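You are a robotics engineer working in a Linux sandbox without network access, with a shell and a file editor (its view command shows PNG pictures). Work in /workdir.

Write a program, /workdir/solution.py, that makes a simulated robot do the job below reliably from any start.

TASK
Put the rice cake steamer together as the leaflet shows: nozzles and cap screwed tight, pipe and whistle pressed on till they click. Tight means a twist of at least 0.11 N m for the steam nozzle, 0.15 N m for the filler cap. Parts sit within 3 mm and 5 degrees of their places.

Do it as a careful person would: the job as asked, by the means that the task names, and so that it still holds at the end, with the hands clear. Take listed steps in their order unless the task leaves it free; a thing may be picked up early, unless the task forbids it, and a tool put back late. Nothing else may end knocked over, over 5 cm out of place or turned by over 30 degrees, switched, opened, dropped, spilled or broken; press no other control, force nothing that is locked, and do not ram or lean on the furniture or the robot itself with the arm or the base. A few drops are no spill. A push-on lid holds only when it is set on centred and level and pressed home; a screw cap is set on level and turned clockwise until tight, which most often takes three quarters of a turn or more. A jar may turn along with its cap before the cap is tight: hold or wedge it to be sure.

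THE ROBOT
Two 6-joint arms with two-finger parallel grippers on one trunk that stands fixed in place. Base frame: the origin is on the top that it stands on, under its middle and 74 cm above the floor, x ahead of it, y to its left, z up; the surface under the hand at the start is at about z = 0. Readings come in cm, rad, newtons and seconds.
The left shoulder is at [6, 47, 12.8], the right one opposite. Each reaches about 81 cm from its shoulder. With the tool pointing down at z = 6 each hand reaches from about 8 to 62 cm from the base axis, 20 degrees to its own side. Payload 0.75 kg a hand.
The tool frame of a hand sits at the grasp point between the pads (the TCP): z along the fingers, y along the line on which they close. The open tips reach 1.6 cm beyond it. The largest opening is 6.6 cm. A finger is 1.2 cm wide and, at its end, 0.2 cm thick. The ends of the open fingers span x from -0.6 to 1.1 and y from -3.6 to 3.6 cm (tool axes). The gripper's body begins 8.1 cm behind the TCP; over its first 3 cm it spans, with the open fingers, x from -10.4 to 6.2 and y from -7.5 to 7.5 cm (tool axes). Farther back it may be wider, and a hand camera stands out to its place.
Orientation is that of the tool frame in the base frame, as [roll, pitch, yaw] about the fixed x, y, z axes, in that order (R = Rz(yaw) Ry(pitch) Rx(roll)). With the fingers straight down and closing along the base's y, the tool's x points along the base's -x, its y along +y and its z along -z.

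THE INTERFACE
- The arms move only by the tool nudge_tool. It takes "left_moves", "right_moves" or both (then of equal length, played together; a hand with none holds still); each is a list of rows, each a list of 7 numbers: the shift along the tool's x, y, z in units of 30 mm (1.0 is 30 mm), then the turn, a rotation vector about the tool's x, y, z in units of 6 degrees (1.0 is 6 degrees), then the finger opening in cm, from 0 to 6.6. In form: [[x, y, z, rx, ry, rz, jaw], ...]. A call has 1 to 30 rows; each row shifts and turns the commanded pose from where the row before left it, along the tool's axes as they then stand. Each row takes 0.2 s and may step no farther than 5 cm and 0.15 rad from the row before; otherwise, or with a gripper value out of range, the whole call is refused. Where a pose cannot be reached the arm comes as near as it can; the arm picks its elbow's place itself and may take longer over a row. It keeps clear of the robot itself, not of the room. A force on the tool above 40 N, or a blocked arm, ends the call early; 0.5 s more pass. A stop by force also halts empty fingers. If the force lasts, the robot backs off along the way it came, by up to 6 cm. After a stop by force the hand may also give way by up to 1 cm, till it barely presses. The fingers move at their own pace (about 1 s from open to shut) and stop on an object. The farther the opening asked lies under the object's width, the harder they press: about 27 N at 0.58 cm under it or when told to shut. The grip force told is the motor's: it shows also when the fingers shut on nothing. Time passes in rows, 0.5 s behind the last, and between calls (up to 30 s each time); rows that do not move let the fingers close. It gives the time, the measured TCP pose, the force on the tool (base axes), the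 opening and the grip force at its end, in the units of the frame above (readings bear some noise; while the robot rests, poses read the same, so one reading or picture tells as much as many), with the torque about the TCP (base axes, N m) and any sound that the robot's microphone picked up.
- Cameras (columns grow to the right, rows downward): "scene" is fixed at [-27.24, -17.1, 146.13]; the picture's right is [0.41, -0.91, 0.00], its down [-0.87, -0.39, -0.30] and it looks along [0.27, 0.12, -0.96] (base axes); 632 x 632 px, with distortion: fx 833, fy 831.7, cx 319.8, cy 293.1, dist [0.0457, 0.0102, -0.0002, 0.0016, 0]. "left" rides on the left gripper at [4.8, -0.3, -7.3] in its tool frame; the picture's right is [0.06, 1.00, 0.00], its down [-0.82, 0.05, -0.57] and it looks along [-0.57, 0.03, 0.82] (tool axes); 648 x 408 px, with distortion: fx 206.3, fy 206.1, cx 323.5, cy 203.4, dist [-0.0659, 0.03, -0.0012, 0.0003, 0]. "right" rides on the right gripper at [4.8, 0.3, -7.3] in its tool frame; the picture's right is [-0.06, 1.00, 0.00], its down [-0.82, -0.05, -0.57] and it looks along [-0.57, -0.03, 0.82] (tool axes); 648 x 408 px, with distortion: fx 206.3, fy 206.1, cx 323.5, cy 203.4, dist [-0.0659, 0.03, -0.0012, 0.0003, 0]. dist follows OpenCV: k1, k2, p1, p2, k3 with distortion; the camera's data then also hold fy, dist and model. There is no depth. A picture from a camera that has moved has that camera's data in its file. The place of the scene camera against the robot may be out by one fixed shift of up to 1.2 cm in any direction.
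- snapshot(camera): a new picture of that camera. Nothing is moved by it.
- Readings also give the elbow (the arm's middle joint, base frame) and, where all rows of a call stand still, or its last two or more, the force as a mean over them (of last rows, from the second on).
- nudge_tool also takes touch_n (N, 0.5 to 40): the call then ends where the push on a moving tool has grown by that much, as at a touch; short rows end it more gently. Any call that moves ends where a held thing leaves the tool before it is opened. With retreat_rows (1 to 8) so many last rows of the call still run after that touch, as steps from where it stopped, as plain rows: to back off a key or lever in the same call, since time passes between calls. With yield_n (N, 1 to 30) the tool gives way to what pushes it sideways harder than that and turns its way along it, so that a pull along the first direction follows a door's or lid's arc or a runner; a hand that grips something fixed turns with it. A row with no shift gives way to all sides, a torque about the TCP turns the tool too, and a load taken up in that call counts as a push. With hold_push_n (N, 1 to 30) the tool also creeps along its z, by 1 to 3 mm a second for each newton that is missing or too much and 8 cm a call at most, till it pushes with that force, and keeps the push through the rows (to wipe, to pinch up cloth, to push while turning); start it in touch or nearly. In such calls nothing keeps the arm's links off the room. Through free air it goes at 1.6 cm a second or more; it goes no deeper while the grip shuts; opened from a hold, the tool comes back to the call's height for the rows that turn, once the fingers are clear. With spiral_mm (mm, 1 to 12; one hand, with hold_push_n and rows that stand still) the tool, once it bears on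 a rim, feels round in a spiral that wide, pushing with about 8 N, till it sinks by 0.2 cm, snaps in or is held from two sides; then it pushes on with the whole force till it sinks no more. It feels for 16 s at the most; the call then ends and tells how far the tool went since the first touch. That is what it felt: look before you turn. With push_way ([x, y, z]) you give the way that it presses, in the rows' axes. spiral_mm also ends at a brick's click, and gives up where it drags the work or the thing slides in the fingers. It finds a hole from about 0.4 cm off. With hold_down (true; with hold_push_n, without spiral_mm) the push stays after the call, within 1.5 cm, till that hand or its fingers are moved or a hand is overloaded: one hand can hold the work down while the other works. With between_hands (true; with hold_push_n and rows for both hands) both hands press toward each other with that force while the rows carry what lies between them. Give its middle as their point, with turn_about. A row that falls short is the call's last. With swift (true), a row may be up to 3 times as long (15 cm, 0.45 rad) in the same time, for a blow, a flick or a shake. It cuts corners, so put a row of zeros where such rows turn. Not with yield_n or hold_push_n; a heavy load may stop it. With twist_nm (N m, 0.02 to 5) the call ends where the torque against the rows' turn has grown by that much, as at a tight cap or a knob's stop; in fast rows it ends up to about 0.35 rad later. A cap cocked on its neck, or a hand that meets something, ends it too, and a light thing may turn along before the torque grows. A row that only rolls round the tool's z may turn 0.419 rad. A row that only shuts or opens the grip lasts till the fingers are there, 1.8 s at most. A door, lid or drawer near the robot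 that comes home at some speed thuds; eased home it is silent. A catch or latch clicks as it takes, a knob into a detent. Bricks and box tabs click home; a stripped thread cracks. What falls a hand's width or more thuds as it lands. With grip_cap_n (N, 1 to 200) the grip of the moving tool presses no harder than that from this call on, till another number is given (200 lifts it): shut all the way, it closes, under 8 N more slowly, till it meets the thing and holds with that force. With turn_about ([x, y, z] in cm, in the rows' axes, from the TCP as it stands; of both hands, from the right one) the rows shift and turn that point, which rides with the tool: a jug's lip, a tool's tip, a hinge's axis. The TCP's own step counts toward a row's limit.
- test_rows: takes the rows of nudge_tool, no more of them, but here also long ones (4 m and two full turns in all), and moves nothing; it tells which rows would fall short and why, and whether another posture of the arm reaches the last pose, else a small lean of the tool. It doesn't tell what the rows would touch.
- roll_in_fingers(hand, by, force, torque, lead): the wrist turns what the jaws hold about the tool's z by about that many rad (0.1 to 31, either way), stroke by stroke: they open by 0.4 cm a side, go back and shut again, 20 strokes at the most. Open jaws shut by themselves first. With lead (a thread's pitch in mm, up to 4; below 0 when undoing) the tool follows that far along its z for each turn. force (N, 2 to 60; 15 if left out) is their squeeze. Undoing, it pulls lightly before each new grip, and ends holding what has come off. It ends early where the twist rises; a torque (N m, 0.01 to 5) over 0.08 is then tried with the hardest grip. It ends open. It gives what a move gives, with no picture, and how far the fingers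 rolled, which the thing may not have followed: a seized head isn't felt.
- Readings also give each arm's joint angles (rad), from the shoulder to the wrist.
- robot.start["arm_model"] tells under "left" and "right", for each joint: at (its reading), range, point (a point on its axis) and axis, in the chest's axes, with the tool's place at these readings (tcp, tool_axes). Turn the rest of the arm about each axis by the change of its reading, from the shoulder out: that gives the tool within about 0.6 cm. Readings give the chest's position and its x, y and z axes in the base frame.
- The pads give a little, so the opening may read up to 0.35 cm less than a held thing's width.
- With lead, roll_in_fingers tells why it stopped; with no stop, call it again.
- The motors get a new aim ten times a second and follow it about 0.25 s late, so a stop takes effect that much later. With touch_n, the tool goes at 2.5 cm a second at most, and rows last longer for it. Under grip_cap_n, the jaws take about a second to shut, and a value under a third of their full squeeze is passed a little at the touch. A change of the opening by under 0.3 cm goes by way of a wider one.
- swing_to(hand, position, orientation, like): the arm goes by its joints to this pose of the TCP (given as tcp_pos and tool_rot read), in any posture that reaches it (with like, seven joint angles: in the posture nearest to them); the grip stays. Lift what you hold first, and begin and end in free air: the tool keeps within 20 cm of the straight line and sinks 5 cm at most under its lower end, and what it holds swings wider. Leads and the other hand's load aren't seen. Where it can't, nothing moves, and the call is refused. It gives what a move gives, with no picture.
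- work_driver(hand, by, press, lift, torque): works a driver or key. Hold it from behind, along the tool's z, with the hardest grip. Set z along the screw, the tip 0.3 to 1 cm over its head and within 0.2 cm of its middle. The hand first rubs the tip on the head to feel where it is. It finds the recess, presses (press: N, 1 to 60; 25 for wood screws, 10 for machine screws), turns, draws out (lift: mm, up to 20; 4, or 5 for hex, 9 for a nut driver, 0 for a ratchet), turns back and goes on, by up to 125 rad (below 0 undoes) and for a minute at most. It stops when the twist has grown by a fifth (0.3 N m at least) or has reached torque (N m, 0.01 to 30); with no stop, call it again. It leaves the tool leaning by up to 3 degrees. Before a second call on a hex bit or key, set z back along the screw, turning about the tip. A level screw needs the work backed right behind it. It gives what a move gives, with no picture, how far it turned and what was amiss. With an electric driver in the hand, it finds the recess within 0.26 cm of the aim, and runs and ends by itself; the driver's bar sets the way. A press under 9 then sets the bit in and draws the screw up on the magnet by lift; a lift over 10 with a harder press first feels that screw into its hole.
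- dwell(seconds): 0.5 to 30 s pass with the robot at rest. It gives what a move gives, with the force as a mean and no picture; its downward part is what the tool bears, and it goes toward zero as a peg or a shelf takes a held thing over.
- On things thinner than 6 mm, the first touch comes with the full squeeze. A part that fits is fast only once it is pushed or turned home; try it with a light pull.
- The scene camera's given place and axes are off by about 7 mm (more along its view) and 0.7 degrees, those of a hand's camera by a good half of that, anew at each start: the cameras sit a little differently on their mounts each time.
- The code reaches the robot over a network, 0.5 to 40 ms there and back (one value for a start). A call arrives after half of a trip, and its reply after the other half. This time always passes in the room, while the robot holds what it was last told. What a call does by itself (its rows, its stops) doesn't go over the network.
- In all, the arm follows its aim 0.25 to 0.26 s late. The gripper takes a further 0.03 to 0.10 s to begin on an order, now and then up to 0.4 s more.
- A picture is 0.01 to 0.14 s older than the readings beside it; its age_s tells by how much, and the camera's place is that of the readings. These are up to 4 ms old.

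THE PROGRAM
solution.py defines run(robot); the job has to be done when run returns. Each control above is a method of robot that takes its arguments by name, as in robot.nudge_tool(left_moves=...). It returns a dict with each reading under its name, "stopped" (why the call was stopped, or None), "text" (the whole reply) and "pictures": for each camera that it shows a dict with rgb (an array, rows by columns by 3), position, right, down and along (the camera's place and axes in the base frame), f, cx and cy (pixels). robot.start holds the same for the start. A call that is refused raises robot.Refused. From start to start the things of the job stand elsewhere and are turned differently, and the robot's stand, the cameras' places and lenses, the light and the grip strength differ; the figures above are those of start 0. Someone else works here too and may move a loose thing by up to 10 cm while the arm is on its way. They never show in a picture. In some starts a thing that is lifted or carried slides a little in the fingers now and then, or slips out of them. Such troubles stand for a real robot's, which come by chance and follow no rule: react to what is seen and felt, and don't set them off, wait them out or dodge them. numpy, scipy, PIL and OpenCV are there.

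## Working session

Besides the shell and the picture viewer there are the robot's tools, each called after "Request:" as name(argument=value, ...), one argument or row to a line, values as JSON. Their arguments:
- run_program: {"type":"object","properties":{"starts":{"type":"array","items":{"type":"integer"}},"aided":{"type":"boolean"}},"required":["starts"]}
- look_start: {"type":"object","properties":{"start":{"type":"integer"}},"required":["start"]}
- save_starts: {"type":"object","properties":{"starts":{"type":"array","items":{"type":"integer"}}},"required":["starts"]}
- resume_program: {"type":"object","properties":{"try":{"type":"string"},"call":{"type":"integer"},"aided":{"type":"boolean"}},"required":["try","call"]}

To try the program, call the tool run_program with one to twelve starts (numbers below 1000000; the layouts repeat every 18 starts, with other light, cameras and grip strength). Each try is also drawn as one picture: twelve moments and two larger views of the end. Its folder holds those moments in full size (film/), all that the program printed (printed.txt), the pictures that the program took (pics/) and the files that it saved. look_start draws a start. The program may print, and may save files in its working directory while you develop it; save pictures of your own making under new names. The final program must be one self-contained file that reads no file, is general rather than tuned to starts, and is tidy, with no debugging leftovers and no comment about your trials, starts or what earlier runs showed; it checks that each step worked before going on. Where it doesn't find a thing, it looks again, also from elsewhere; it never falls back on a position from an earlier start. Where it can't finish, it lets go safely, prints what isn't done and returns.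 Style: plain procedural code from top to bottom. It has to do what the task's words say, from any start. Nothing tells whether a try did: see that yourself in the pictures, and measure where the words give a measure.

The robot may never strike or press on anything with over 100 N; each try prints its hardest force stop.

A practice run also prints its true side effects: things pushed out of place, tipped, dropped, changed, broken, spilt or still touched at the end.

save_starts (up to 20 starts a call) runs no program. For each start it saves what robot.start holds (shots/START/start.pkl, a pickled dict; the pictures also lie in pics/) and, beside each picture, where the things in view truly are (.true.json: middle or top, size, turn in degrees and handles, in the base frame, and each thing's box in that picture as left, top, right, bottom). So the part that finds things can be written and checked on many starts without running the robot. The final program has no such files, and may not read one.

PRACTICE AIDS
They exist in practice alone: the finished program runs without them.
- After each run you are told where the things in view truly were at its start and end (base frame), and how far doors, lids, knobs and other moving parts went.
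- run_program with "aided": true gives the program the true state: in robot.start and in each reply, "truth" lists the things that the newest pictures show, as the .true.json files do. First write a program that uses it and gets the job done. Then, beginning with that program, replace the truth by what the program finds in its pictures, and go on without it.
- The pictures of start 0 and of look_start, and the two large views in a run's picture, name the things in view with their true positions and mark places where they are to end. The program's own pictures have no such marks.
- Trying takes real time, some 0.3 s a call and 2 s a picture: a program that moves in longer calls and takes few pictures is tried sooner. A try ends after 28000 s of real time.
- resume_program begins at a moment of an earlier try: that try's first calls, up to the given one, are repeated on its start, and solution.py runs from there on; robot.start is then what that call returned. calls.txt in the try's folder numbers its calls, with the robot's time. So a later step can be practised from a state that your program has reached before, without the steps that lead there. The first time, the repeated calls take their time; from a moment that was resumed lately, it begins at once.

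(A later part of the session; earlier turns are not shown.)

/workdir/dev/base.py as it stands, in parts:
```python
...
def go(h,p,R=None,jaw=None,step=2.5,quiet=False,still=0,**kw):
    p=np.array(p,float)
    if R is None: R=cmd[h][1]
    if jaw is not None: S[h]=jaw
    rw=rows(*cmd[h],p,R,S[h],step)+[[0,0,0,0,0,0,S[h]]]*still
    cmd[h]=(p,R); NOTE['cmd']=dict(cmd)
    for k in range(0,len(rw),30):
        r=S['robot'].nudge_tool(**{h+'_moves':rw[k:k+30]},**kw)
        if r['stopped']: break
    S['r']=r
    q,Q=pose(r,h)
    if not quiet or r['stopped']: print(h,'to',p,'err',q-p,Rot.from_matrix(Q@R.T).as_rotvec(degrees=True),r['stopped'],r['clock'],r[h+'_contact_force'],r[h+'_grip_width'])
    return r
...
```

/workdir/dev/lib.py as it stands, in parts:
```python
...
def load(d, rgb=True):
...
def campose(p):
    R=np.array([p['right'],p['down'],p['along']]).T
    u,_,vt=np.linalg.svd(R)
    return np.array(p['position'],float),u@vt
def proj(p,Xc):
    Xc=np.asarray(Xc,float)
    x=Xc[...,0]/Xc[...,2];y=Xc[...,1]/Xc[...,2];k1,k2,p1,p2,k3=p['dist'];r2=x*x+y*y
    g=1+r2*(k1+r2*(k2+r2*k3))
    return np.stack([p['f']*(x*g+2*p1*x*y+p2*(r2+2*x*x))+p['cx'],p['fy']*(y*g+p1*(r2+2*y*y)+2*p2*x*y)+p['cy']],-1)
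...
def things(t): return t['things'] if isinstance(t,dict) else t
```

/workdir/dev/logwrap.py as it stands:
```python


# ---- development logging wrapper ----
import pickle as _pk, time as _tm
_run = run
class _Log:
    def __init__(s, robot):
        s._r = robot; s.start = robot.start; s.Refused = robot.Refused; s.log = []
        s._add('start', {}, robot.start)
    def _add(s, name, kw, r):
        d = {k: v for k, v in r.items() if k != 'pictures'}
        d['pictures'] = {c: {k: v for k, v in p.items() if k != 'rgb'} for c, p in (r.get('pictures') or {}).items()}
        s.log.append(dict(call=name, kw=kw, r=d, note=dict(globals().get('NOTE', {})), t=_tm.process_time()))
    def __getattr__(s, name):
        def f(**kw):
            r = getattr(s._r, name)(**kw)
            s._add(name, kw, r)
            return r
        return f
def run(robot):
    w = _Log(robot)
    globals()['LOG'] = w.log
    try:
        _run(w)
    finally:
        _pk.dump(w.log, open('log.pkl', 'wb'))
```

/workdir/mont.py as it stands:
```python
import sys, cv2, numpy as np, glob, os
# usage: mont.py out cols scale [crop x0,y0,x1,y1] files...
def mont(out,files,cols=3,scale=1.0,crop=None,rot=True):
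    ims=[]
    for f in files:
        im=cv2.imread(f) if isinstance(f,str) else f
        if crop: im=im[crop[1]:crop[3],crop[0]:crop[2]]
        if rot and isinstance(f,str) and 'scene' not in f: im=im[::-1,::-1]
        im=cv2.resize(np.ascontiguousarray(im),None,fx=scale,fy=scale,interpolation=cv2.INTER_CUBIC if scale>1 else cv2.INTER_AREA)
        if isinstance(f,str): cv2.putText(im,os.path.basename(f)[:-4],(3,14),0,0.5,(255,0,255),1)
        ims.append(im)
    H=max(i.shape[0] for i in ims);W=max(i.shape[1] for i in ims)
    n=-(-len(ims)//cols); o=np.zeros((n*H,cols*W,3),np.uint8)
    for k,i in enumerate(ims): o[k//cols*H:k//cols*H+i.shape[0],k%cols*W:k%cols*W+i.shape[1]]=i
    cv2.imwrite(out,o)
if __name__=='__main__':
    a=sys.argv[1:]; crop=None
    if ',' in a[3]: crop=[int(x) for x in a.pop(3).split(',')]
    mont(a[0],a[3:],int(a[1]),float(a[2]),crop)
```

View /workdir/v/a.png

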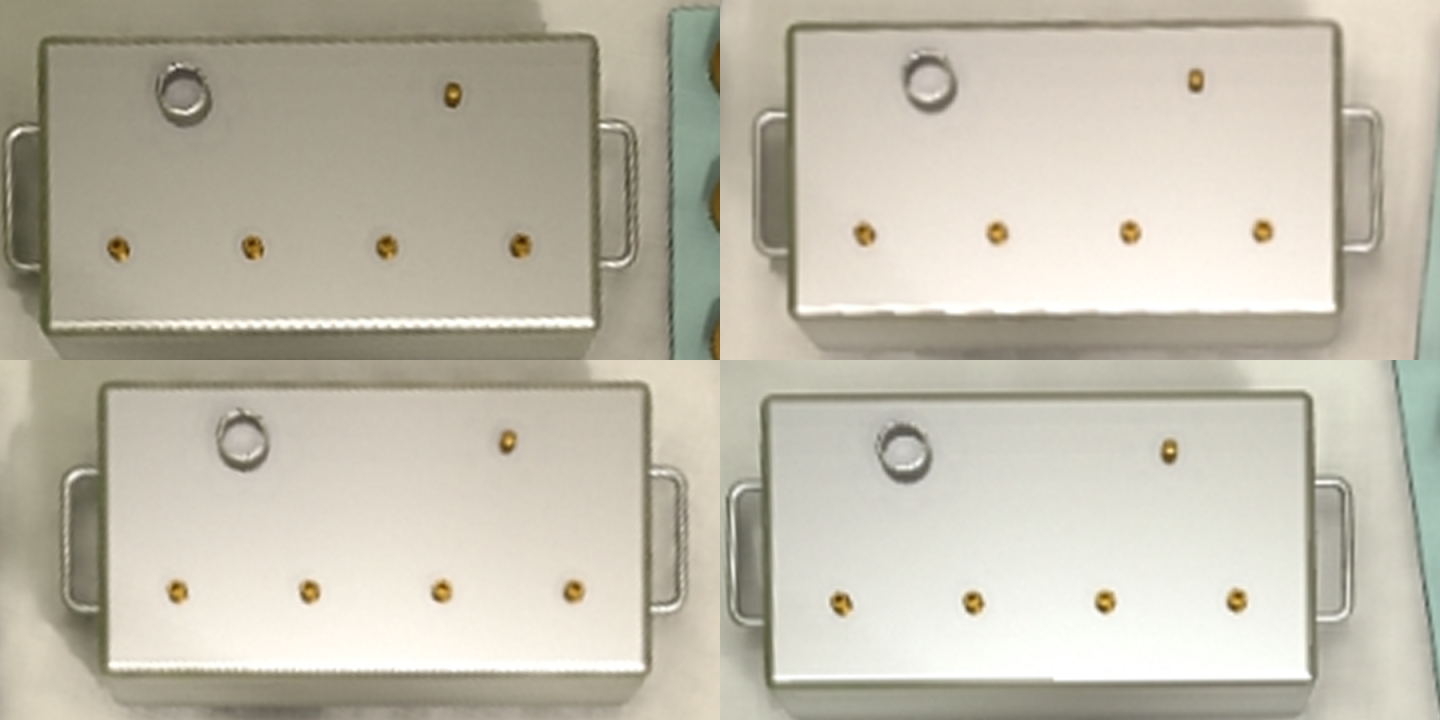

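View /workdir/v/b.png

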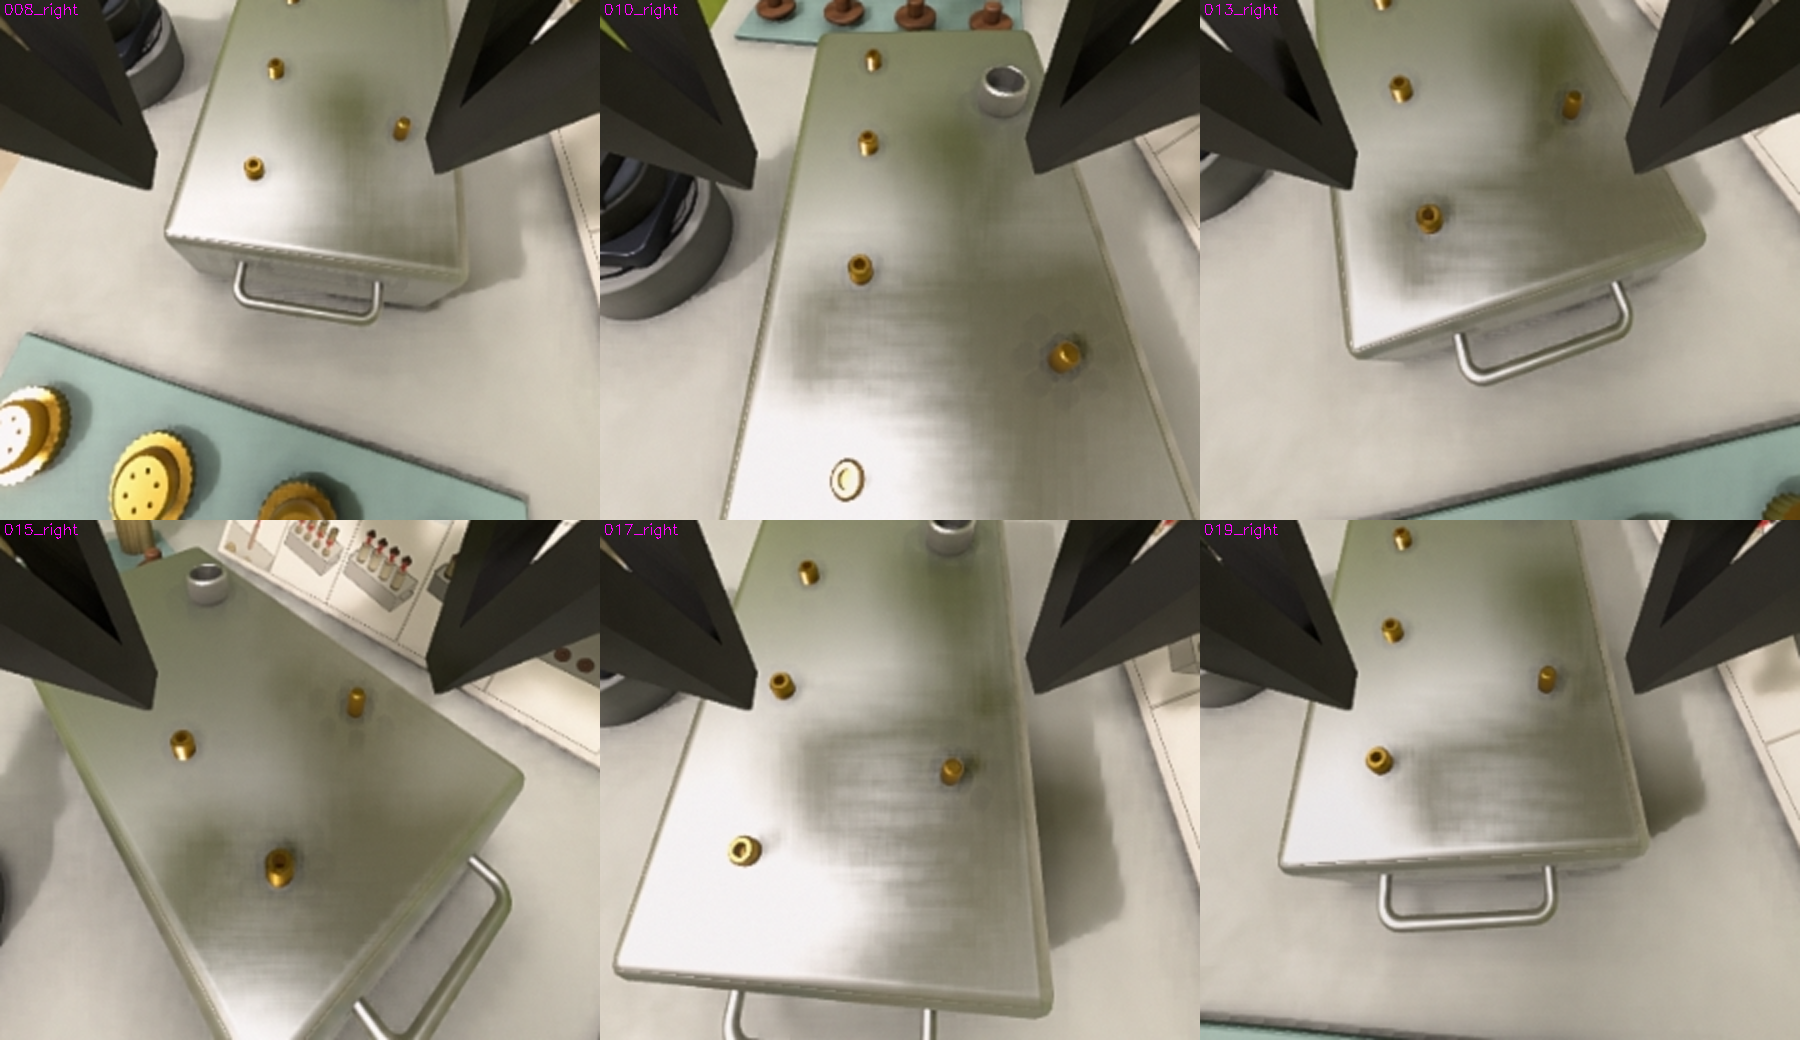

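```bash
cd /workdir; cat >> dev/lib.py <<'E'
def fk(m,q,full=False):
    R=np.eye(3);t=np.zeros(3);ax=[];pt=[]
    for j in (0,1,3,4,5,6):
        a=np.array(m['axis'][j],float);a/=np.linalg.norm(a);p=np.array(m['point'][j])
        ax.append(R@a);pt.append(R@p+t+[0,0,12.8])
        Q=Rot.from_rotvec(a*(q[j]-m['at'][j])).as_matrix()
        t=t+R@(p-Q@p);R=R@Q
    u,_,vt=np.linalg.svd(np.array(m['tool_axes']).T)
    o=(R@np.array(m['tcp'])+t+[0,0,12.8],R@u@vt)
    return o+(np.array(ax),np.array(pt)) if full else o
def pose(r,h):
    return np.array(r[h+'_tcp_pos']), Rot.from_euler('xyz',r[h+'_tool_rot']).as_matrix()
E
cat > t4.py <<'E'
from dev.lib import *
from scipy.optimize import least_squares
import itertools
F0=np.array([[-10.05,-3.3,9.3],[-3.35,-3.3,9.3],[3.35,-3.3,9.3],[10.05,-3.3,9.3],[6.7,4.2,9.4]])
def blobs(rgb):
    f=rgb.astype('f4')+3
    br=(f[...,0]-f[...,2])/f.sum(2)
    m=((br>0.2)&(f[...,0]>1.1*f[...,1])&(f[...,0]>45)).astype('u1')
    m=cv2.morphologyEx(m,cv2.MORPH_CLOSE,np.ones((3,3)))
    cs,_=cv2.findContours(m,cv2.RETR_EXTERNAL,cv2.CHAIN_APPROX_NONE)
    o=[]
    for c in cs:
        h=cv2.convexHull(c);M=cv2.moments(h)
        if 15<M['m00']<500: o.append([M['m10']/M['m00'],M['m01']/M['m00'],M['m00']])
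    return np.array(o).reshape(-1,3)
obs=[]
for d in ('003_start0','003_start1','003_start5'):
    log,sh=load(d);b=things(log[0]['r']['truth'])[0];am=log[0]['r']['arm_model']
    B=Rot.from_euler('z',b['yaw'],degrees=True).as_matrix();c=np.array(b['centre'])*[1,1,0]
    for s in sh[3:]:
        p=s['pic'];t,R=campose(p);Xc=(F0@B.T+c-t)@R;uv=proj(p,Xc);bl=blobs(p['rgb'])
        h=s['cam'];tp,TR=pose(s['r'],h);fp,FR=fk(am[h],s['r'][h+'_joint angles'])
        area=(206/np.linalg.norm(Xc,axis=1))**2
        best=None
        for i in range(5):
          for k in range(len(bl)):
            sft=bl[k,:2]-uv[i]
            if np.linalg.norm(sft)>35: continue
            D=np.linalg.norm(uv[:,None]+sft-bl[None,:,:2],axis=2)+100*(np.abs(np.log(bl[None,:,2]/area[:,None]))>0.8)
            sc=np.minimum(D.min(1),12).sum()
            if best is None or sc<best[0]: best=(sc,D.argmin(1),D.min(1)<12)
        if best is None: continue
        ok=best[2]&(Xc[:,2]>3)
        obs.append(dict(d=d,h=h,p={k:v for k,v in p.items() if k!='rgb'},idx=np.where(ok)[0],uv=bl[best[1][ok],:2],q=np.array(s['r'][h+'_joint angles']),tp=tp,TR=TR,B=B,c=c,am=am[h],r=s['r'],cmd=s['note']['cmd'][h]))
        if len(obs)%16==1: print(ok.sum(),'fk',fp-tp,Rot.from_matrix(FR@TR.T).as_rotvec(degrees=True),'cam',TR.T@(t-tp),(TR.T@R).round(4).ravel().tolist())
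pickle.dump(obs,open('v/obs.pkl','wb'))
print([len(o['idx']) for o in obs])
E
python3 t4.py
cat > t5.py <<'E'
from dev.lib import *
from scipy.optimize import least_squares
obs=pickle.load(open('v/obs.pkl','rb'))
F0=np.array([[-10.0,-3.3,9.3],[-3.333,-3.3,9.3],[3.333,-3.3,9.3],[10.0,-3.3,9.3],[6.7,4.2,9.4]])
for o in obs:
    if len(o['idx'])<4 or 4 not in o['idx']: continue
    t,R=campose(o['p']);X=F0[o['idx']]@o['B'].T+o['c']
    def res(x): return (proj(o['p'],(X-t-x[:3])@(Rot.from_rotvec(x[3:]).as_matrix()@R))-o['uv']).ravel()
    s=least_squares(res,np.zeros(6))
    Q=Rot.from_rotvec(s.x[3:]).as_matrix()
    print(o['d'][4:],o['h'][0],len(X),'tcp',o['tp'].round(0),'dp',(t+s.x[:3]+Q@(o['tp']-t)-o['tp']),'dr',np.degrees(s.x[3:]).round(1),'rms %.2f'%s.fun.std())
E
python3 t5.py | awk 'NR%2==0' | head -40
```

```text
5 fk [-0.03  0.02 -0.05] [-0.06 -0.04  0.09] cam [ 4.73  0.29 -7.31] [-0.06, -0.816, -0.5749, 0.9982, -0.0484, -0.0354, 0.0011, -0.576, 0.8175]
3 fk [ 0.    0.01 -0.04] [0.15 0.09 0.06] cam [ 4.81 -0.26 -7.33] [0.0581, -0.8178, -0.5725, 0.9983, 0.0467, 0.0346, -0.0015, -0.5736, 0.8192]
3 fk [-0.04  0.01 -0.05] [-0.04 -0.01  0.07] cam [ 4.77  0.25 -7.31] [-0.0592, -0.8165, -0.5743, 0.9982, -0.0479, -0.0349, 0.001, -0.5754, 0.8179]
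2 fk [-0.02  0.04 -0.03] [0.08 0.06 0.05] cam [ 4.73 -0.24 -7.3 ] [0.0608, -0.8167, -0.5739, 0.9981, 0.0492, 0.0358, -0.001, -0.575, 0.8181]
4 fk [ 0.02 -0.01 -0.05] [-0.1  -0.09 -0.05] cam [ 4.73  0.29 -7.31] [-0.0604, -0.8172, -0.5732, 0.9982, -0.0486, -0.0359, 0.0014, -0.5743, 0.8186]
5 fk [-0.06 -0.01 -0.02] [ 0.03  0.04 -0.11] cam [ 4.85 -0.28 -7.31] [0.0585, -0.8168, -0.5739, 0.9983, 0.0476, 0.034, -0.0005, -0.5749, 0.8182]
[5, 3, 5, 3, 5, 5, 5, 5, 2, 2, 2, 3, 5, 5, 4, 2, 3, 3, 2, 4, 5, 4, 5, 4, 5, 1, 4, 4, 3, 4, 4, 3, 3, 3, 5, 3, 2, 3, 3, 5, 2, 3, 5, 4, 5, 2, 5, 4, 2, 3, 5, 2, 4, 4, 3, 3, 5, 5, 5, 3, 4, 5, 4, 5, 4, 2, 2, 5, 5, 5, 5, 4, 4, 2, 2, 2, 5, 5, 5, 5, 5, 3, 2, 4, 4, 3, 2, 4, 4, 3, 3, 5, 4, 3, 3, 3]
start0 r 5 tcp [ 17. -12.  18.] dp [ 0.6  -0.97  0.53] dr [-1.7  2.2 -0.9] rms 0.09
start0 r 5 tcp [ 20. -11.  19.] dp [ 0.86 -0.86  0.39] dr [-2.1  3.3 -0.7] rms 0.11
start0 r 5 tcp [ 20. -10.  16.] dp [ 0.56 -0.89  0.18] dr [-1.4  2.3 -0.8] rms 0.27
start0 r 5 tcp [18. -8. 19.] dp [ 0.77 -0.85  0.6 ] dr [-2.3  2.8 -0.9] rms 0.19
start0 l 4 tcp [16.  4. 20.] dp [1.12 0.8  0.43] dr [ 3.  -4.3 -1.3] rms 0.06
start0 l 4 tcp [16. 13. 17.] dp [1.28 1.08 0.48] dr [ 4.1 -3.3 -2.6] rms 0.20
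start0 l 4 tcp [16.  8. 17.] dp [1.47 0.82 0.1 ] dr [ 3.4 -3.2 -2.7] rms 0.04
start0 l 4 tcp [16.  1. 17.] dp [1.52 0.67 0.56] dr [ 3.7 -3.4 -1.9] rms 0.01
start0 l 4 tcp [18.  9. 14.] dp [1.3  0.92 0.55] dr [ 3.6 -3.4 -2.4] rms 0.14
start1 r 5 tcp [17. -6. 16.] dp [-0.21  0.59  1.17] dr [-0.6 -2.4  4.5] rms 0.48
start1 r 5 tcp [16. -9. 17.] dp [-0.19  0.39  1.01] dr [-0.1 -3.7  4.7] rms 0.23
start1 r 5 tcp [ 17. -10.  17.] dp [-0.09  0.41  1.04] dr [-0.4 -3.2  4.7] rms 0.34
start1 l 5 tcp [17.  7. 17.] dp [0.34 0.28 0.3 ] dr [-0.1  2.4  0.5] rms 0.16
start1 l 4 tcp [17.  5. 17.] dp [0.22 0.2  0.47] dr [0.5 2.4 0.3] rms 0.03
start1 l 5 tcp [20.  8. 19.] dp [0.11 0.1  0.5 ] dr [0.9 2.9 0.3] rms 0.15
start1 l 4 tcp [19.  3. 17.] dp [0.09 0.18 0.42] dr [0.2 2.3 0.4] rms 0.06
start1 l 4 tcp [18.  4. 20.] dp [0.06 0.21 0.37] dr [0.  2.4 0.2] rms 0.07
start5 r 5 tcp [ 14. -11.  15.] dp [-0.15  0.26  0.37] dr [ 1.3 -3.4  0.6] rms 0.11
start5 r 5 tcp [ 15. -10.  18.] dp [0.17 0.3  0.61] dr [ 0.5 -0.6  0.7] rms 0.12
start5 r 4 tcp [19. -6. 19.] dp [0.11 0.67 0.42] dr [-0.4 -0.7  0.5] rms 0.74
start5 r 5 tcp [ 16. -13.  17.] dp [0.31 0.18 0.53] dr [ 0.8 -0.8  0.8] rms 0.07
start5 r 5 tcp [ 17. -16.  21.] dp [0.4  0.18 0.55] dr [ 0.7 -0.9  0.5] rms 0.13
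start5 l 5 tcp [18. 15. 21.] dp [ 0.71 -1.14 -0.46] dr [-0.9 -4.2 -1.6] rms 0.09
start5 l 4 tcp [17. 11. 15.] dp [ 0.75 -1.01 -0.52] dr [-1.2 -4.  -2.3] rms 0.02
start5 l 4 tcp [17.  9. 20.] dp [ 0.7  -1.08 -0.36] dr [-0.9 -4.3 -1.7] rms 0.12
start5 l 4 tcp [19. 12. 20.] dp [ 0.79 -0.95 -0.19] dr [-0.3 -4.2 -2.1] rms 0.12
```

```bash
cd /workdir; cat > t6.py <<'E'
from dev.lib import *
from scipy.optimize import least_squares
obs=pickle.load(open('v/obs.pkl','rb'))
obs=[o for o in obs if len(o['idx'])>=3]
keys=sorted({(o['d'],o['h']) for o in obs}); runs=sorted({o['d'] for o in obs})
for o in obs:
    _,_,ax,pt=fk(o['am'],o['q'],True);o['ax']=ax;o['pt']=pt
    # gravity torque (N m) from point masses
    ms=[(1,0.8,(pt[1]+pt[2])/2),(2,0.9,(pt[2]+pt[4])/2),(5,0.8,0.6*pt[4]+0.4*o['tp'])]
    o['tau']=np.array([sum(ax[j]@np.cross((c-pt[j])/100,[0,0,-9.81*m]) for k,m,c in ms if k>=j) for j in range(6)])
    F=np.array(o['r'][o['h']+'_contact_force']);T=np.array(o['r'][o['h']+'_ft_torque'])
    o['tf']=np.array([ax[j]@(np.cross((o['tp']-pt[j])/100,F)+T) for j in range(6)])
    o['t'],o['R']=campose(o['p'])
def res(x,mode,pri=True):
    g=x[:5];comp=x[5:11];fr=x[11:17];bo=x[17:26].reshape(3,3);A=x[26:].reshape(-1,18)
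    F=np.array([[-1.5*g[0],g[1],g[2]],[-.5*g[0],g[1],g[2]],[.5*g[0],g[1],g[2]],[1.5*g[0],g[1],g[2]],[g[3],g[4],g[2]+0.1]])
    out=[]
    for o in obs:
        a=A[keys.index((o['d'],o['h']))];bb=bo[runs.index(o['d'])]
        dq=np.radians(a[:6]+comp*o['tau']*mode[0]+fr*o['tf']*mode[1])
        t,R=o['t']+o['TR']@a[6:9],o['TR']@Rot.from_rotvec(np.radians(a[9:12])).as_matrix()@o['TR'].T@o['R']
        for j in range(5,-1,-1):
            Q=Rot.from_rotvec(o['ax'][j]*dq[j]).as_matrix();t=o['pt'][j]+Q@(t-o['pt'][j]);R=Q@R
        if mode[2]:
            Q=Rot.from_rotvec(np.radians(a[15:18])).as_matrix();t=o['pt'][0]+Q@(t-o['pt'][0])+a[12:15];R=Q@R
        X=F[o['idx']]@(Rot.from_euler('z',bb[2],degrees=True).as_matrix()@o['B']).T+o['c']+[bb[0],bb[1],0]
        out.append((proj(o['p'],(X-t)@R)-o['uv']).ravel())
    if pri: out+=[0.3*(A/np.array([3]*6+[.25]*3+[.3]*3+[.3]*3+[.5]*3)).ravel(),0.3*(bo/[.04,.04,.3]).ravel(),0.3*comp/3,0.3*fr/3]
    return np.concatenate(out)
x0=np.r_[6.67,-3.3,9.3,6.7,4.2,np.zeros(21+18*len(keys))]
for mode in ((0,0,0),(1,0,0),(1,1,0),(1,1,1)):
    s=least_squares(res,x0,args=(mode,),loss='soft_l1',f_scale=0.7,max_nfev=12);x0=s.x
    r=res(s.x,mode,False)
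    print(mode,'rms %.2f med %.2f'%(r.std(),np.median(abs(r))),s.x[:5],'comp',s.x[5:11],'fr',s.x[11:17])
    if mode[1]:print(s.x[26:].reshape(-1,18))
print(np.array([o['tau'] for o in obs]).mean(0),np.array([o['tf'] for o in obs]).std(0))
E
time python3 t6.py
```

```text
(0, 0, 0) rms 1.19 med 0.54 [ 6.61 -3.73  9.09  6.63  3.68] comp [ 0. -0. -0.  0.  0.  0.] fr [ 0. -0.  0.  0.  0. -0.]
(1, 0, 0) rms 0.47 med 0.21 [ 6.62 -3.2   8.35  6.63  4.24] comp [-0.   -0.05  0.25 -0.03 -0.4  -0.03] fr [-0.  0.  0.  0.  0. -0.]
(1, 1, 0) rms 0.47 med 0.21 [ 6.62 -3.18  8.35  6.62  4.25] comp [ 0.   -0.05  0.28 -0.06 -0.45 -0.04] fr [ 0.    0.01 -0.01  0.01  0.02  0.24]
[[ 0.82  0.87 -0.3  -4.21  0.96 -0.37  0.2   0.02 -0.13 -0.03  0.47  0.02 -0.   -0.    0.    0.   -0.    0.  ]
 [-0.06  0.69 -0.83  0.15  1.06  0.31  0.13 -0.2   0.26 -0.91  0.07  0.03  0.    0.   -0.   -0.    0.   -0.  ]
 [-1.11  0.81 -0.93  1.56  1.05 -0.29 -0.3   0.07  0.3   0.47 -0.82  0.02 -0.    0.    0.   -0.   -0.    0.  ]
 [ 1.87  1.03 -0.88 -4.62 -2.09 -2.38  0.37  0.4  -0.45 -0.3  -0.06 -0.06 -0.   -0.    0.    0.   -0.   -0.  ]
 [ 1.5   1.05 -0.78 -3.27 -2.72 -0.7  -0.32  0.62  0.82 -0.31  0.06 -0.02 -0.   -0.    0.    0.    0.   -0.  ]
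 [ 0.31  0.88 -1.04 -1.14 -1.51  0.48  0.13  0.22  0.18  0.47 -0.29 -0.05  0.    0.    0.    0.    0.    0.  ]]
(1, 1, 1) rms 0.44 med 0.18 [ 6.61 -3.36  8.66  6.61  4.05] comp [ 0.    0.01  0.14  0.2  -0.57 -0.04] fr [ 0.    0.01 -0.01 -0.01  0.04  0.04]
[[ 1.48  0.16  0.28 -4.46  1.9  -0.11  0.35 -0.1  -0.02 -0.19  0.03  0.03  1.18 -0.72 -0.03 -0.3   0.49 -0.04]
 [-0.32 -0.39 -0.13  0.23  1.47  0.44  0.15 -0.09  0.16 -0.65  0.07  0.01  0.47  0.04 -0.06 -0.16  0.39 -0.01]
 [-0.83  0.27 -0.33  1.55  1.12 -0.3  -0.4   0.04  0.15  0.35 -0.55  0.02  0.01  0.08 -0.02 -0.27  0.56  0.02]
 [ 1.66  0.11 -0.03 -4.6  -1.89 -2.32  0.41  0.43 -0.47 -0.23 -0.14 -0.06 -0.25  0.37  0.19 -0.18  0.16  0.04]
 [ 1.13 -0.15 -0.31 -3.63 -2.13 -0.67 -0.25  0.65  0.61 -0.25 -0.11 -0.03 -0.71 -0.45 -0.45  0.17  0.43 -0.03]
 [ 0.55  0.69 -0.17 -1.33 -1.68  0.51  0.08  0.19  0.11  0.5  -0.18 -0.05 -0.19  0.03  0.35  0.34  0.46  0.02]]
[ 0.    5.77  3.67 -0.    0.03 -0.  ] [0.26 0.57 2.51 0.14 1.55 0.03]
real	0m55.420s
user	0m47.396s
sys	0m0.203s
```

```bash
cd /workdir; cat >> dev/lib.py <<'E'
J=[0,1,3,4,5,6]
def ik(m,p,R,q):
    q=np.array(q,float)
    for _ in range(20):
        t,Q,ax,pt=fk(m,q,True)
        e=np.r_[p-t,20*Rot.from_matrix(R@Q.T).as_rotvec()]
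        if abs(e).max()<1e-4: break
        A=np.c_[np.cross(ax,t-pt),20*ax].T
        q[J]+=np.linalg.solve(A.T@A+1e-3*np.eye(6),A.T@e)
    return q
E
cat > t7.py <<'E'
from dev.lib import *
for d in ('003_start0','003_start1','003_start5'):
    log,sh=load(d,False);am=log[0]['r']['arm_model']
    for h in ('right','left'):
        prev=None;E=[];D=[]
        for e in log:
            if e['call']=='nudge_tool' and h+'_moves' in e['kw']:
                q=np.array(e['r'][h+'_joint angles']);q=ik(am[h],*pose(e['r'],h),q);qc=ik(am[h],*e['note']['cmd'][h],q)
                if prev is not None: E.append(np.degrees(q-qc)[J]);D.append(np.degrees(qc-prev)[J])
                prev=qc
        E=np.array(E);D=np.array(D)
        print(d,h)
        for j in range(6):
            P=E[D[:,j]>2.5,j];N=E[D[:,j]<-2.5,j]
            print('  j',j,'pos %.2f+-%.2f (%d) neg %.2f+-%.2f (%d)'%(P.mean(),P.std(),len(P),N.mean(),N.std(),len(N)),end=';' if j%2==0 else '\n')
E
python3 t7.py 2>/dev/null
```

```text
003_start0 right
  j 0 pos 0.19+-0.12 (8) neg 0.58+-0.10 (5);  j 1 pos -0.04+-0.18 (9) neg 1.57+-0.41 (8)
  j 2 pos -0.14+-0.25 (10) neg 0.69+-0.16 (9);  j 3 pos -0.83+-0.12 (4) neg -0.61+-0.07 (4)
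  j 4 pos -0.18+-0.14 (5) neg 0.35+-0.16 (9);  j 5 pos 0.03+-0.14 (10) neg 0.46+-0.22 (8)
003_start0 left
  j 0 pos 0.07+-0.04 (8) neg 0.45+-0.14 (8);  j 1 pos -0.02+-0.26 (10) neg 1.65+-0.25 (8)
  j 2 pos -0.21+-0.28 (9) neg 0.50+-0.37 (10);  j 3 pos -1.11+-0.00 (1) neg -0.60+-0.00 (1)
  j 4 pos -0.03+-0.21 (8) neg 0.41+-0.21 (11);  j 5 pos 0.11+-0.11 (11) neg 0.62+-0.19 (9)
003_start1 right
  j 0 pos 0.35+-0.14 (8) neg 0.78+-0.18 (5);  j 1 pos 0.00+-0.20 (10) neg 1.53+-0.46 (9)
  j 2 pos -0.20+-0.15 (9) neg 0.64+-0.16 (8);  j 3 pos -1.21+-0.11 (4) neg -0.82+-0.20 (4)
  j 4 pos -0.20+-0.17 (8) neg 0.26+-0.15 (8);  j 5 pos 0.27+-0.28 (11) neg 0.88+-0.21 (9)
003_start1 left
  j 0 pos -0.04+-0.07 (5) neg 0.26+-0.21 (7);  j 1 pos -0.87+-0.19 (11) neg 1.03+-0.29 (9)
  j 2 pos -0.38+-0.17 (9) neg 0.58+-0.22 (8);  j 3 pos -0.59+-0.01 (2) neg -0.23+-0.17 (2)
  j 4 pos -0.28+-0.13 (6) neg 0.26+-0.18 (10);  j 5 pos -0.10+-0.26 (10) neg 0.37+-0.21 (9)
003_start5 right
  j 0 pos 0.06+-0.12 (7) neg 0.25+-0.26 (8);  j 1 pos -0.70+-0.18 (11) neg 0.68+-0.34 (9)
  j 2 pos -0.27+-0.19 (9) neg 0.62+-0.22 (10);  j 3 pos -0.56+-0.14 (3) neg -0.34+-0.25 (3)
  j 4 pos -0.09+-0.13 (8) neg 0.23+-0.17 (11);  j 5 pos -0.01+-0.38 (8) neg 0.47+-0.22 (9)
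003_start5 left
  j 0 pos 0.02+-0.12 (7) neg 0.03+-0.30 (7);  j 1 pos -0.75+-0.16 (10) neg 0.85+-0.42 (8)
  j 2 pos -0.13+-0.35 (9) neg 0.43+-0.22 (9);  j 3 pos -0.56+-0.20 (3) neg -0.21+-0.09 (3)
  j 4 pos -0.24+-0.31 (7) neg 0.33+-0.24 (11);  j 5 pos -0.23+-0.28 (7) neg 0.25+-0.29 (11)
```

```bash
cd /workdir; cat > dev/kin.py <<'E'
import numpy as np, cv2
from scipy.spatial.transform import Rotation
np.set_printoptions(precision=2,suppress=True,linewidth=160)
NOTE={}
JOINTS=[0,1,3,4,5,6]
arms={};S={}
def turn(v): return cv2.Rodrigues(np.asarray(v,float))[0]
def turn_of(R): return Rotation.from_matrix(R).as_rotvec()
def frame(p,R=np.eye(3)):
    T=np.eye(4);T[:3,:3]=R;T[:3,3]=p;return T
inv=np.linalg.inv
def down(yaw=0,tilt=0,roll=0):
    return turn([0,0,np.radians(yaw)])@turn([0,-np.radians(tilt),0])@turn([0,0,np.radians(roll)])@np.diag([-1.,1,-1])
def forward(a,q):
    T=np.eye(4);ax=[];pt=[]
    for u,p,d in zip(a['axes'],a['points'],q-a['at']):
        ax.append(T[:3,:3]@u);pt.append(T[:3,:3]@p+T[:3,3])
        Q=turn(u*d);T=T@frame(p-Q@p,Q)
    return T@a['tool'],np.array(ax),np.array(pt)
def inverse(a,G,q):
    q=np.array(q,float)
    for _ in range(30):
        T,ax,pt=forward(a,q)
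        e=np.r_[G[:3,3]-T[:3,3],20*turn_of(G[:3,:3]@T[:3,:3].T)]
        if abs(e).max()<1e-4: break
        A=np.c_[np.cross(ax,T[:3,3]-pt),20*ax].T
        q+=np.clip(np.linalg.solve(A.T@A+1e-2*np.eye(6),A.T@e),-.3,.3)
    return q
def note(r):
    S['r']=r
    for h,a in arms.items():
        a['read']=frame(r[h+'_tcp_pos'],Rotation.from_euler('xyz',r[h+'_tool_rot']).as_matrix())
        a['q']=inverse(a,a['read'],np.array(r[h+'_joint angles'])[JOINTS])
    return r
def init(robot):
    S['robot']=robot
    for h in('left','right'):
        m=robot.start['arm_model'][h];c=np.array([0,0,12.8]);ax=np.array(m['axis'])[JOINTS]
        u,_,vt=np.linalg.svd(np.array(m['tool_axes']).T)
        arms[h]=dict(name=h,axes=ax/np.linalg.norm(ax,axis=1)[:,None],points=np.array(m['point'])[JOINTS]+c,at=np.array(m['at'])[JOINTS],tool=frame(m['tcp']+c,u@vt),jaw=6.6)
    note(robot.start)
    for a in arms.values(): a['cmd']=a['read'].copy()
def swing(a,T):
    r=note(S['robot'].swing_to(hand=a['name'],position=T[:3,3].tolist(),orientation=Rotation.from_matrix(T[:3,:3]).as_euler('xyz').tolist()))
    a['cmd']=T.copy();return r
def play(a,poses,**kw):
    rows=[]
    for T in poses:
        D=inv(a['cmd'])@T;a['cmd']=T
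        rows.append([*(D[:3,3]/3).tolist(),*(np.degrees(turn_of(D[:3,:3]))/6).tolist(),a['jaw']])
    return note(S['robot'].nudge_tool(**{a['name']+'_moves':rows},**kw))
E
cat > dev/e2.py <<'E'
def run(robot):
    init(robot)
    out=open('out.txt','w')
    a=arms['right']
    def rep(tag,qc):
        print(tag,np.degrees(a['q']-qc),S['r']['right_contact_force'],S['r']['right_ft_torque'],S['r']['clock'],file=out)
    for T in (frame([16,-2,18],down(80)),frame([15,-28,15],down(60))):
        r=swing(a,T);q0=inverse(a,T,a['q']);rep('swing',q0)
        for amp in (2,1,0,-.2,-.4,-.6,-.8,-1,-1.2,-1.4,-1.6,-1.6,-1.6,-1,-1,-1,0,0,0):
            qc=q0+np.radians(amp)*np.array([.5,1,-.6,.5,.5,.5])
            play(a,[forward(a,qc)[0]]);print('%.1f'%amp,np.degrees(a['q']-q0),end=' ',file=out);rep('',qc)
        note(robot.dwell(seconds=10));rep('dwell',qc)
E
cat dev/kin.py dev/e2.py dev/logwrap.py > solution.py
```

```text
(no output)
```

Request:
run_program(
  starts=[0],
)

```text
start 0: the program ran to its end; ended at 54 s after 42 calls; force stops 0; side effects: none; picture: runs/004_start0/film.png
truly, at the start (base frame, cm): boiler middle [18.2, -1.2, 5.1], turned -88.0 degrees; bamboo mould middle [25.2, 30.8, 4.3], turned 83.0 degrees; mould lid middle [24.2, 22.9, 2.4], turned 83.0 degrees; bamboo mould middle [17.9, 31.7, 4.3], turned 83.0 degrees; mould lid middle [16.9, 23.8, 2.4], turned 83.0 degrees; bamboo mould middle [10.5, 32.6, 4.3], turned 83.0 degrees; mould lid middle [9.5, 24.7, 2.4], turned 83.0 degrees; bamboo mould middle [3.2, 33.5, 4.3], turned 83.0 degrees; mould lid middle [2.2, 25.6, 2.4], turned 83.0 degrees; sealing ring middle [4.8, -33.0, 1.9], turned 86.0 degrees; steam nozzle middle [27.5, -26.6, 2.1], turned 86.0 degrees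; steam nozzle middle [20.2, -26.1, 2.1], turned 86.0 degrees; steam nozzle middle [12.8, -25.6, 2.1], turned 86.0 degrees; steam nozzle middle [5.4, -25.0, 2.1], turned 86.0 degrees; filler cap middle [12.2, -33.5, 1.8], turned 86.0 degrees; whistle pipe middle [27.0, -34.6, 4.1], turned 86.0 degrees
truly, at the end (base frame, cm): boiler middle [18.2, -1.2, 5.1], turned -88.0 degrees; bamboo mould middle [25.2, 30.8, 4.3], turned 83.0 degrees; mould lid middle [24.2, 22.9, 2.4], turned 83.0 degrees; bamboo mould middle [17.9, 31.7, 4.3], turned 83.0 degrees; mould lid middle [16.9, 23.8, 2.4], turned 83.0 degrees; bamboo mould middle [10.5, 32.6, 4.3], turned 83.0 degrees; mould lid middle [9.5, 24.7, 2.4], turned 83.0 degrees; bamboo mould middle [3.2, 33.5, 4.3], turned 83.0 degrees; mould lid middle [2.2, 25.6, 2.4], turned 83.0 degrees; sealing ring middle [4.8, -33.0, 1.9], turned 86.0 degrees; steam nozzle middle [27.5, -26.6, 2.1], turned 86.0 degrees; steam nozzle middle [20.2, -26.1, 2.1], turned 86.0 degrees; steam nozzle middle [12.8, -25.6, 2.1], turned 86.0 degrees; steam nozzle middle [5.4, -25.0, 2.1], turned 86.0 degrees; filler cap middle [12.2, -33.5, 1.8], turned 86.0 degrees; whistle pipe middle [27.0, -34.6, 4.1], turned 86.0 degrees
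```

```bash
cd /workdir; cat $(ls -d runs/* | tail -1)/out.txt
```

```text
swing [-0.08  0.13  0.89 -0.08  0.17  0.01] [-1.8, -8.4, -1.4] [-0.23, 0.07, -0.04] 2.3
2.0 [ 0.96  2.32 -0.61  0.82  0.9   0.94]  [-0.04  0.32  0.59 -0.18 -0.1  -0.06] [-1.6, -10.7, -4.5] [0.2, -0.08, 0.03] 3.0
1.0 [ 0.69  2.42 -0.63  0.7   0.93  0.78]  [ 0.19  1.42 -0.03  0.2   0.43  0.28] [0.5, -0.4, -0.5] [0.01, 0.08, -0.04] 3.8
0.0 [ 0.08  2.41 -0.07  0.11  0.24  0.29]  [ 0.08  2.41 -0.07  0.11  0.24  0.29] [2.2, 12.4, 3.3] [-0.2, 0.06, -0.02] 4.5
-0.2 [-0.05  2.38  0.08  0.1   0.07  0.16]  [ 0.05  2.58 -0.04  0.2   0.17  0.26] [1.8, 10.0, 0.6] [0.02, 0.03, -0.02] 5.3
-0.4 [-0.09  2.13  0.14 -0.19  0.01  0.01]  [ 0.11  2.53 -0.1   0.01  0.21  0.21] [2.3, 10.4, 1.1] [0.01, 0.09, 0.02] 6.0
-0.6 [-0.21  2.11  0.12 -0.19  0.06  0.01]  [ 0.09  2.71 -0.24  0.11  0.36  0.31] [1.8, 9.5, -0.4] [0.03, 0.02, -0.02] 6.8
-0.8 [-0.32  1.64  0.47 -0.18 -0.23 -0.1 ]  [ 0.08  2.44 -0.01  0.22  0.17  0.3 ] [1.8, 12.4, 3.1] [-0.17, 0.12, 0.0] 7.5
-1.0 [-0.47  1.52  0.55 -0.18 -0.36 -0.26]  [ 0.03  2.52 -0.05  0.32  0.14  0.24] [1.4, 8.6, 0.3] [-0.1, 0.1, 0.02] 8.3
-1.2 [-0.52  1.36  0.49 -0.46 -0.27 -0.3 ]  [ 0.08  2.56 -0.23  0.14  0.33  0.3 ] [3.2, 10.9, 2.3] [-0.21, 0.11, -0.02] 9.1
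-1.4 [-0.54  1.25  0.62 -0.56 -0.41 -0.2 ]  [ 0.16  2.65 -0.22  0.14  0.29  0.5 ] [1.4, 8.5, 1.1] [-0.01, 0.04, -0.05] 9.8
-1.6 [-0.61  0.95  0.64 -0.74 -0.3  -0.67]  [ 0.19  2.55 -0.32  0.06  0.5   0.13] [3.3, 11.7, 2.5] [-0.12, 0.08, -0.03] 10.5
-1.6 [-0.62  0.92  0.67 -0.74 -0.31 -0.67]  [ 0.18  2.52 -0.29  0.06  0.49  0.13] [2.2, 11.3, 1.9] [-0.12, 0.08, 0.01] 11.3
-1.6 [-0.62  0.88  0.73 -0.74 -0.34 -0.67]  [ 0.18  2.48 -0.23  0.06  0.46  0.13] [2.0, 10.6, 1.3] [-0.11, 0.07, -0.05] 12.1
-1.0 [-0.59  0.91  0.72 -0.56 -0.4  -0.64]  [-0.09  1.91  0.12 -0.06  0.1  -0.14] [2.1, 5.2, 1.3] [-0.02, -0.06, -0.02] 12.8
-1.0 [-0.58  0.89  0.74 -0.56 -0.4  -0.63]  [-0.08  1.89  0.14 -0.06  0.1  -0.13] [1.6, 6.4, 0.1] [-0.03, -0.02, 0.01] 13.6
-1.0 [-0.57  0.88  0.73 -0.56 -0.38 -0.62]  [-0.07  1.88  0.13 -0.06  0.12 -0.12] [1.8, 5.6, -0.3] [-0.04, -0.06, 0.02] 14.3
0.0 [-0.12  0.84  0.75 -0.16 -0.28 -0.3 ]  [-0.12  0.84  0.75 -0.16 -0.28 -0.3 ] [1.6, 3.5, 1.9] [-0.13, 0.0, 0.07] 15.1
0.0 [-0.1   0.84  0.74 -0.16 -0.27 -0.29]  [-0.1   0.84  0.74 -0.16 -0.27 -0.29] [0.3, 0.1, -0.3] [-0.07, -0.06, 0.0] 15.8
0.0 [-0.1   0.86  0.71 -0.16 -0.26 -0.29]  [-0.1   0.86  0.71 -0.16 -0.26 -0.29] [0.9, -0.8, -0.1] [-0.06, -0.04, 0.02] 16.6
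dwell [-0.03  0.78  0.75 -0.15 -0.34 -0.21] [0.4, 0.3, -0.5] [-0.06, -0.01, 0.03] 27.1
swing [ 0.37  1.1  -0.16 -0.11  0.28 -0.03] [2.8, 6.2, 2.4] [-0.18, 0.13, 0.02] 29.0
2.0 [ 0.78  1.48 -0.11  0.82  0.57  0.67]  [-0.22 -0.52  1.09 -0.18 -0.43 -0.33] [-1.6, -4.8, -3.9] [0.21, -0.16, 0.02] 29.8
1.0 [ 0.64  1.42 -0.13  0.7   0.66  0.68]  [0.14 0.42 0.47 0.2  0.16 0.18] [0.5, 1.4, -0.8] [-0.05, 0.09, -0.07] 30.5
0.0 [0.18 1.19 0.05 0.09 0.08 0.48]  [0.18 1.19 0.05 0.09 0.08 0.48] [1.6, 5.9, 2.9] [-0.15, 0.13, -0.04] 31.3
-0.2 [-0.01  1.03  0.17  0.06 -0.1   0.3 ]  [ 0.09  1.23  0.05  0.16 -0.    0.4 ] [3.4, 6.7, 3.1] [-0.14, 0.13, -0.03] 32.0
-0.4 [-0.16  0.93  0.26  0.06 -0.1   0.14]  [0.04 1.33 0.02 0.26 0.1  0.34] [2.4, 5.9, 2.1] [-0.15, 0.16, -0.05] 32.8
-0.6 [-0.33  0.52  0.61 -0.04 -0.44 -0.4 ]  [-0.03  1.12  0.25  0.26 -0.14 -0.1 ] [2.4, 5.9, 2.2] [-0.2, 0.15, -0.05] 33.5
-0.8 [-0.52  0.47  0.65 -0.04 -0.43 -0.58]  [-0.12  1.27  0.17  0.36 -0.03 -0.18] [1.6, 5.9, 1.9] [-0.16, 0.22, -0.04] 34.3
-1.0 [-0.45  0.2   0.71 -0.47 -0.41 -0.52]  [ 0.05  1.2   0.11  0.03  0.09 -0.02] [4.0, 4.3, 1.1] [-0.08, 0.1, -0.01] 35.0
-1.2 [-0.61  0.12  0.74 -0.48 -0.43 -0.57]  [-0.01  1.32  0.02  0.12  0.17  0.03] [1.8, 4.5, -0.2] [0.02, 0.02, -0.02] 35.8
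-1.4 [-0.65 -0.3   1.01 -0.63 -0.66 -0.51]  [0.05 1.1  0.17 0.07 0.04 0.19] [2.4, 5.3, 1.9] [-0.2, 0.13, -0.06] 36.5
-1.6 [-0.66 -0.32  1.02 -0.63 -0.66 -0.52]  [0.14 1.28 0.06 0.17 0.14 0.28] [1.9, 3.9, -1.2] [-0.01, 0.08, 0.01] 37.3
-1.6 [-0.67 -0.34  1.03 -0.63 -0.65 -0.54]  [0.13 1.26 0.07 0.17 0.15 0.26] [0.9, 4.3, 0.3] [-0.03, 0.03, -0.05] 38.0
-1.6 [-0.67 -0.34  1.03 -0.63 -0.65 -0.54]  [0.13 1.26 0.07 0.17 0.15 0.26] [2.7, 5.0, 0.7] [-0.03, 0.09, -0.02] 38.8
-1.0 [-0.52 -0.34  1.05 -0.63 -0.67 -0.5 ]  [-0.02  0.66  0.45 -0.13 -0.17 -0.  ] [0.9, 0.4, -2.5] [0.21, -0.1, 0.02] 39.5
-1.0 [-0.5  -0.41  1.09 -0.64 -0.75 -0.48]  [-0.    0.59  0.49 -0.14 -0.25  0.02] [0.1, 1.4, -1.1] [0.22, -0.12, 0.03] 40.3
-1.0 [-0.5  -0.41  1.07 -0.64 -0.73 -0.48]  [-0.    0.59  0.47 -0.14 -0.23  0.02] [1.1, 0.3, -1.9] [0.18, -0.11, 0.03] 41.0
0.0 [-0.36 -0.28  0.87 -0.07 -0.3  -0.42]  [-0.36 -0.28  0.87 -0.07 -0.3  -0.42] [-3.8, -4.6, -3.6] [0.19, -0.11, 0.02] 41.8
0.0 [-0.32 -0.18  0.76 -0.06 -0.17 -0.38]  [-0.32 -0.18  0.76 -0.06 -0.17 -0.38] [-2.4, -4.0, -3.5] [0.21, -0.13, -0.01] 42.5
0.0 [-0.36 -0.18  0.72 -0.   -0.14 -0.44]  [-0.36 -0.18  0.72 -0.   -0.14 -0.44] [-1.9, -4.4, -2.9] [0.18, -0.12, 0.03] 43.3
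dwell [-0.24  0.01  0.39 -0.01 -0.05 -0.32] [-0.7, -2.1, -0.2] [0.11, -0.07, 0.0] 53.8
```

```bash
cd /workdir; cat > dev/e3.py <<'E'
def line(a,T,**kw):
    D=inv(a['cmd'])@T;v=turn_of(D[:3,:3]);n=int(max(1,np.ceil(np.linalg.norm(D[:3,3])/2.5),np.ceil(np.linalg.norm(v)/.14)))
    P=[a['cmd']@frame(D[:3,3]*k/n,turn(v*k/n)) for k in range(1,n+1)]
    for k in range(0,n,30): r=play(a,P[k:k+30],**kw)
    return r
def run(robot):
    init(robot)
    a=arms['right'];b=arms['left']
    def v(a,p,R): line(a,frame(p,R));robot.snapshot(camera=a['name'])
    line(a,frame([28,-40,20],down(60)))
    v(a,[27,-41,7],down(90,50))
    v(a,[21,-38,6.5],down(110,45))
    v(a,[29,-28,10.5],down(90,40))
    line(a,frame([20,-28,16],down(90,0)))
    v(a,[12,-32,8],down(90,0))
    v(a,[6,-32,7],down(120,0))
    v(a,[6,-30,7],down(160,0))
    line(a,frame([15,-25,18],down(90,20)))
    v(a,[15,-12,13.5],down(90,50))
    v(a,[22,-8,13.5],down(90,50))
    v(a,[22,5,14],down(90,50))
    line(a,frame([20,-25,20],down(90,20)))
    line(b,frame([28,40,20],down(-60)))
    v(b,[27,36,12],down(-90,50))
    v(b,[21,24,8],down(-60,0))
    line(b,frame([22,24,20],down(-90,20)))
    v(b,[22,7,13.5],down(-90,50))
    v(b,[15,9,13.5],down(-90,50))
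E
cat dev/kin.py dev/e3.py dev/logwrap.py > solution.py
```

```text
(no output)
```

Request:
run_program(
  starts=[0],
)

```text
start 0: the program ran to its end; ended at 36 s after 32 calls; force stops 0; side effects: none; picture: runs/005_start0/film.png
truly, at the start (base frame, cm): boiler middle [18.2, -1.2, 5.1], turned -88.0 degrees; bamboo mould middle [25.2, 30.8, 4.3], turned 83.0 degrees; mould lid middle [24.2, 22.9, 2.4], turned 83.0 degrees; bamboo mould middle [17.9, 31.7, 4.3], turned 83.0 degrees; mould lid middle [16.9, 23.8, 2.4], turned 83.0 degrees; bamboo mould middle [10.5, 32.6, 4.3], turned 83.0 degrees; mould lid middle [9.5, 24.7, 2.4], turned 83.0 degrees; bamboo mould middle [3.2, 33.5, 4.3], turned 83.0 degrees; mould lid middle [2.2, 25.6, 2.4], turned 83.0 degrees; sealing ring middle [4.8, -33.0, 1.9], turned 86.0 degrees; steam nozzle middle [27.5, -26.6, 2.1], turned 86.0 degrees; steam nozzle middle [20.2, -26.1, 2.1], turned 86.0 degrees; steam nozzle middle [12.8, -25.6, 2.1], turned 86.0 degrees; steam nozzle middle [5.4, -25.0, 2.1], turned 86.0 degrees; filler cap middle [12.2, -33.5, 1.8], turned 86.0 degrees; whistle pipe middle [27.0, -34.6, 4.1], turned 86.0 degrees
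truly, at the end (base frame, cm): boiler middle [18.2, -1.2, 5.1], turned -88.0 degrees; bamboo mould middle [23.0, 28.9, 4.3], turned 63.0 degrees; mould lid middle [24.2, 22.9, 2.4], turned 83.0 degrees; bamboo mould middle [17.9, 31.7, 4.3], turned 83.0 degrees; mould lid middle [16.9, 23.8, 2.4], turned 83.0 degrees; bamboo mould middle [10.5, 32.6, 4.3], turned 83.0 degrees; mould lid middle [9.5, 24.7, 2.4], turned 83.0 degrees; bamboo mould middle [3.2, 33.5, 4.3], turned 83.0 degrees; mould lid middle [2.2, 25.6, 2.4], turned 83.0 degrees; sealing ring middle [8.5, -32.7, 1.9], turned 96.0 degrees; steam nozzle middle [29.7, -22.4, 2.1], turned 96.0 degrees; steam nozzle middle [22.4, -23.2, 2.1], turned 96.0 degrees; steam nozzle middle [15.0, -23.9, 2.1], turned 96.0 degrees; steam nozzle middle [7.6, -24.7, 2.1], turned 96.0 degrees; filler cap middle [15.8, -31.9, 1.8], turned 96.0 degrees; whistle pipe middle [30.6, -30.3, 4.1], turned 85.0 degrees
```

```bash
cd /workdir; d=$(ls -d runs/* | tail -1); python3 mont.py v/a.png 4 2.2 225,50,425,270 $(ls $d/pics/*t.png | tail -n +3)
```

```text
(no output)
```

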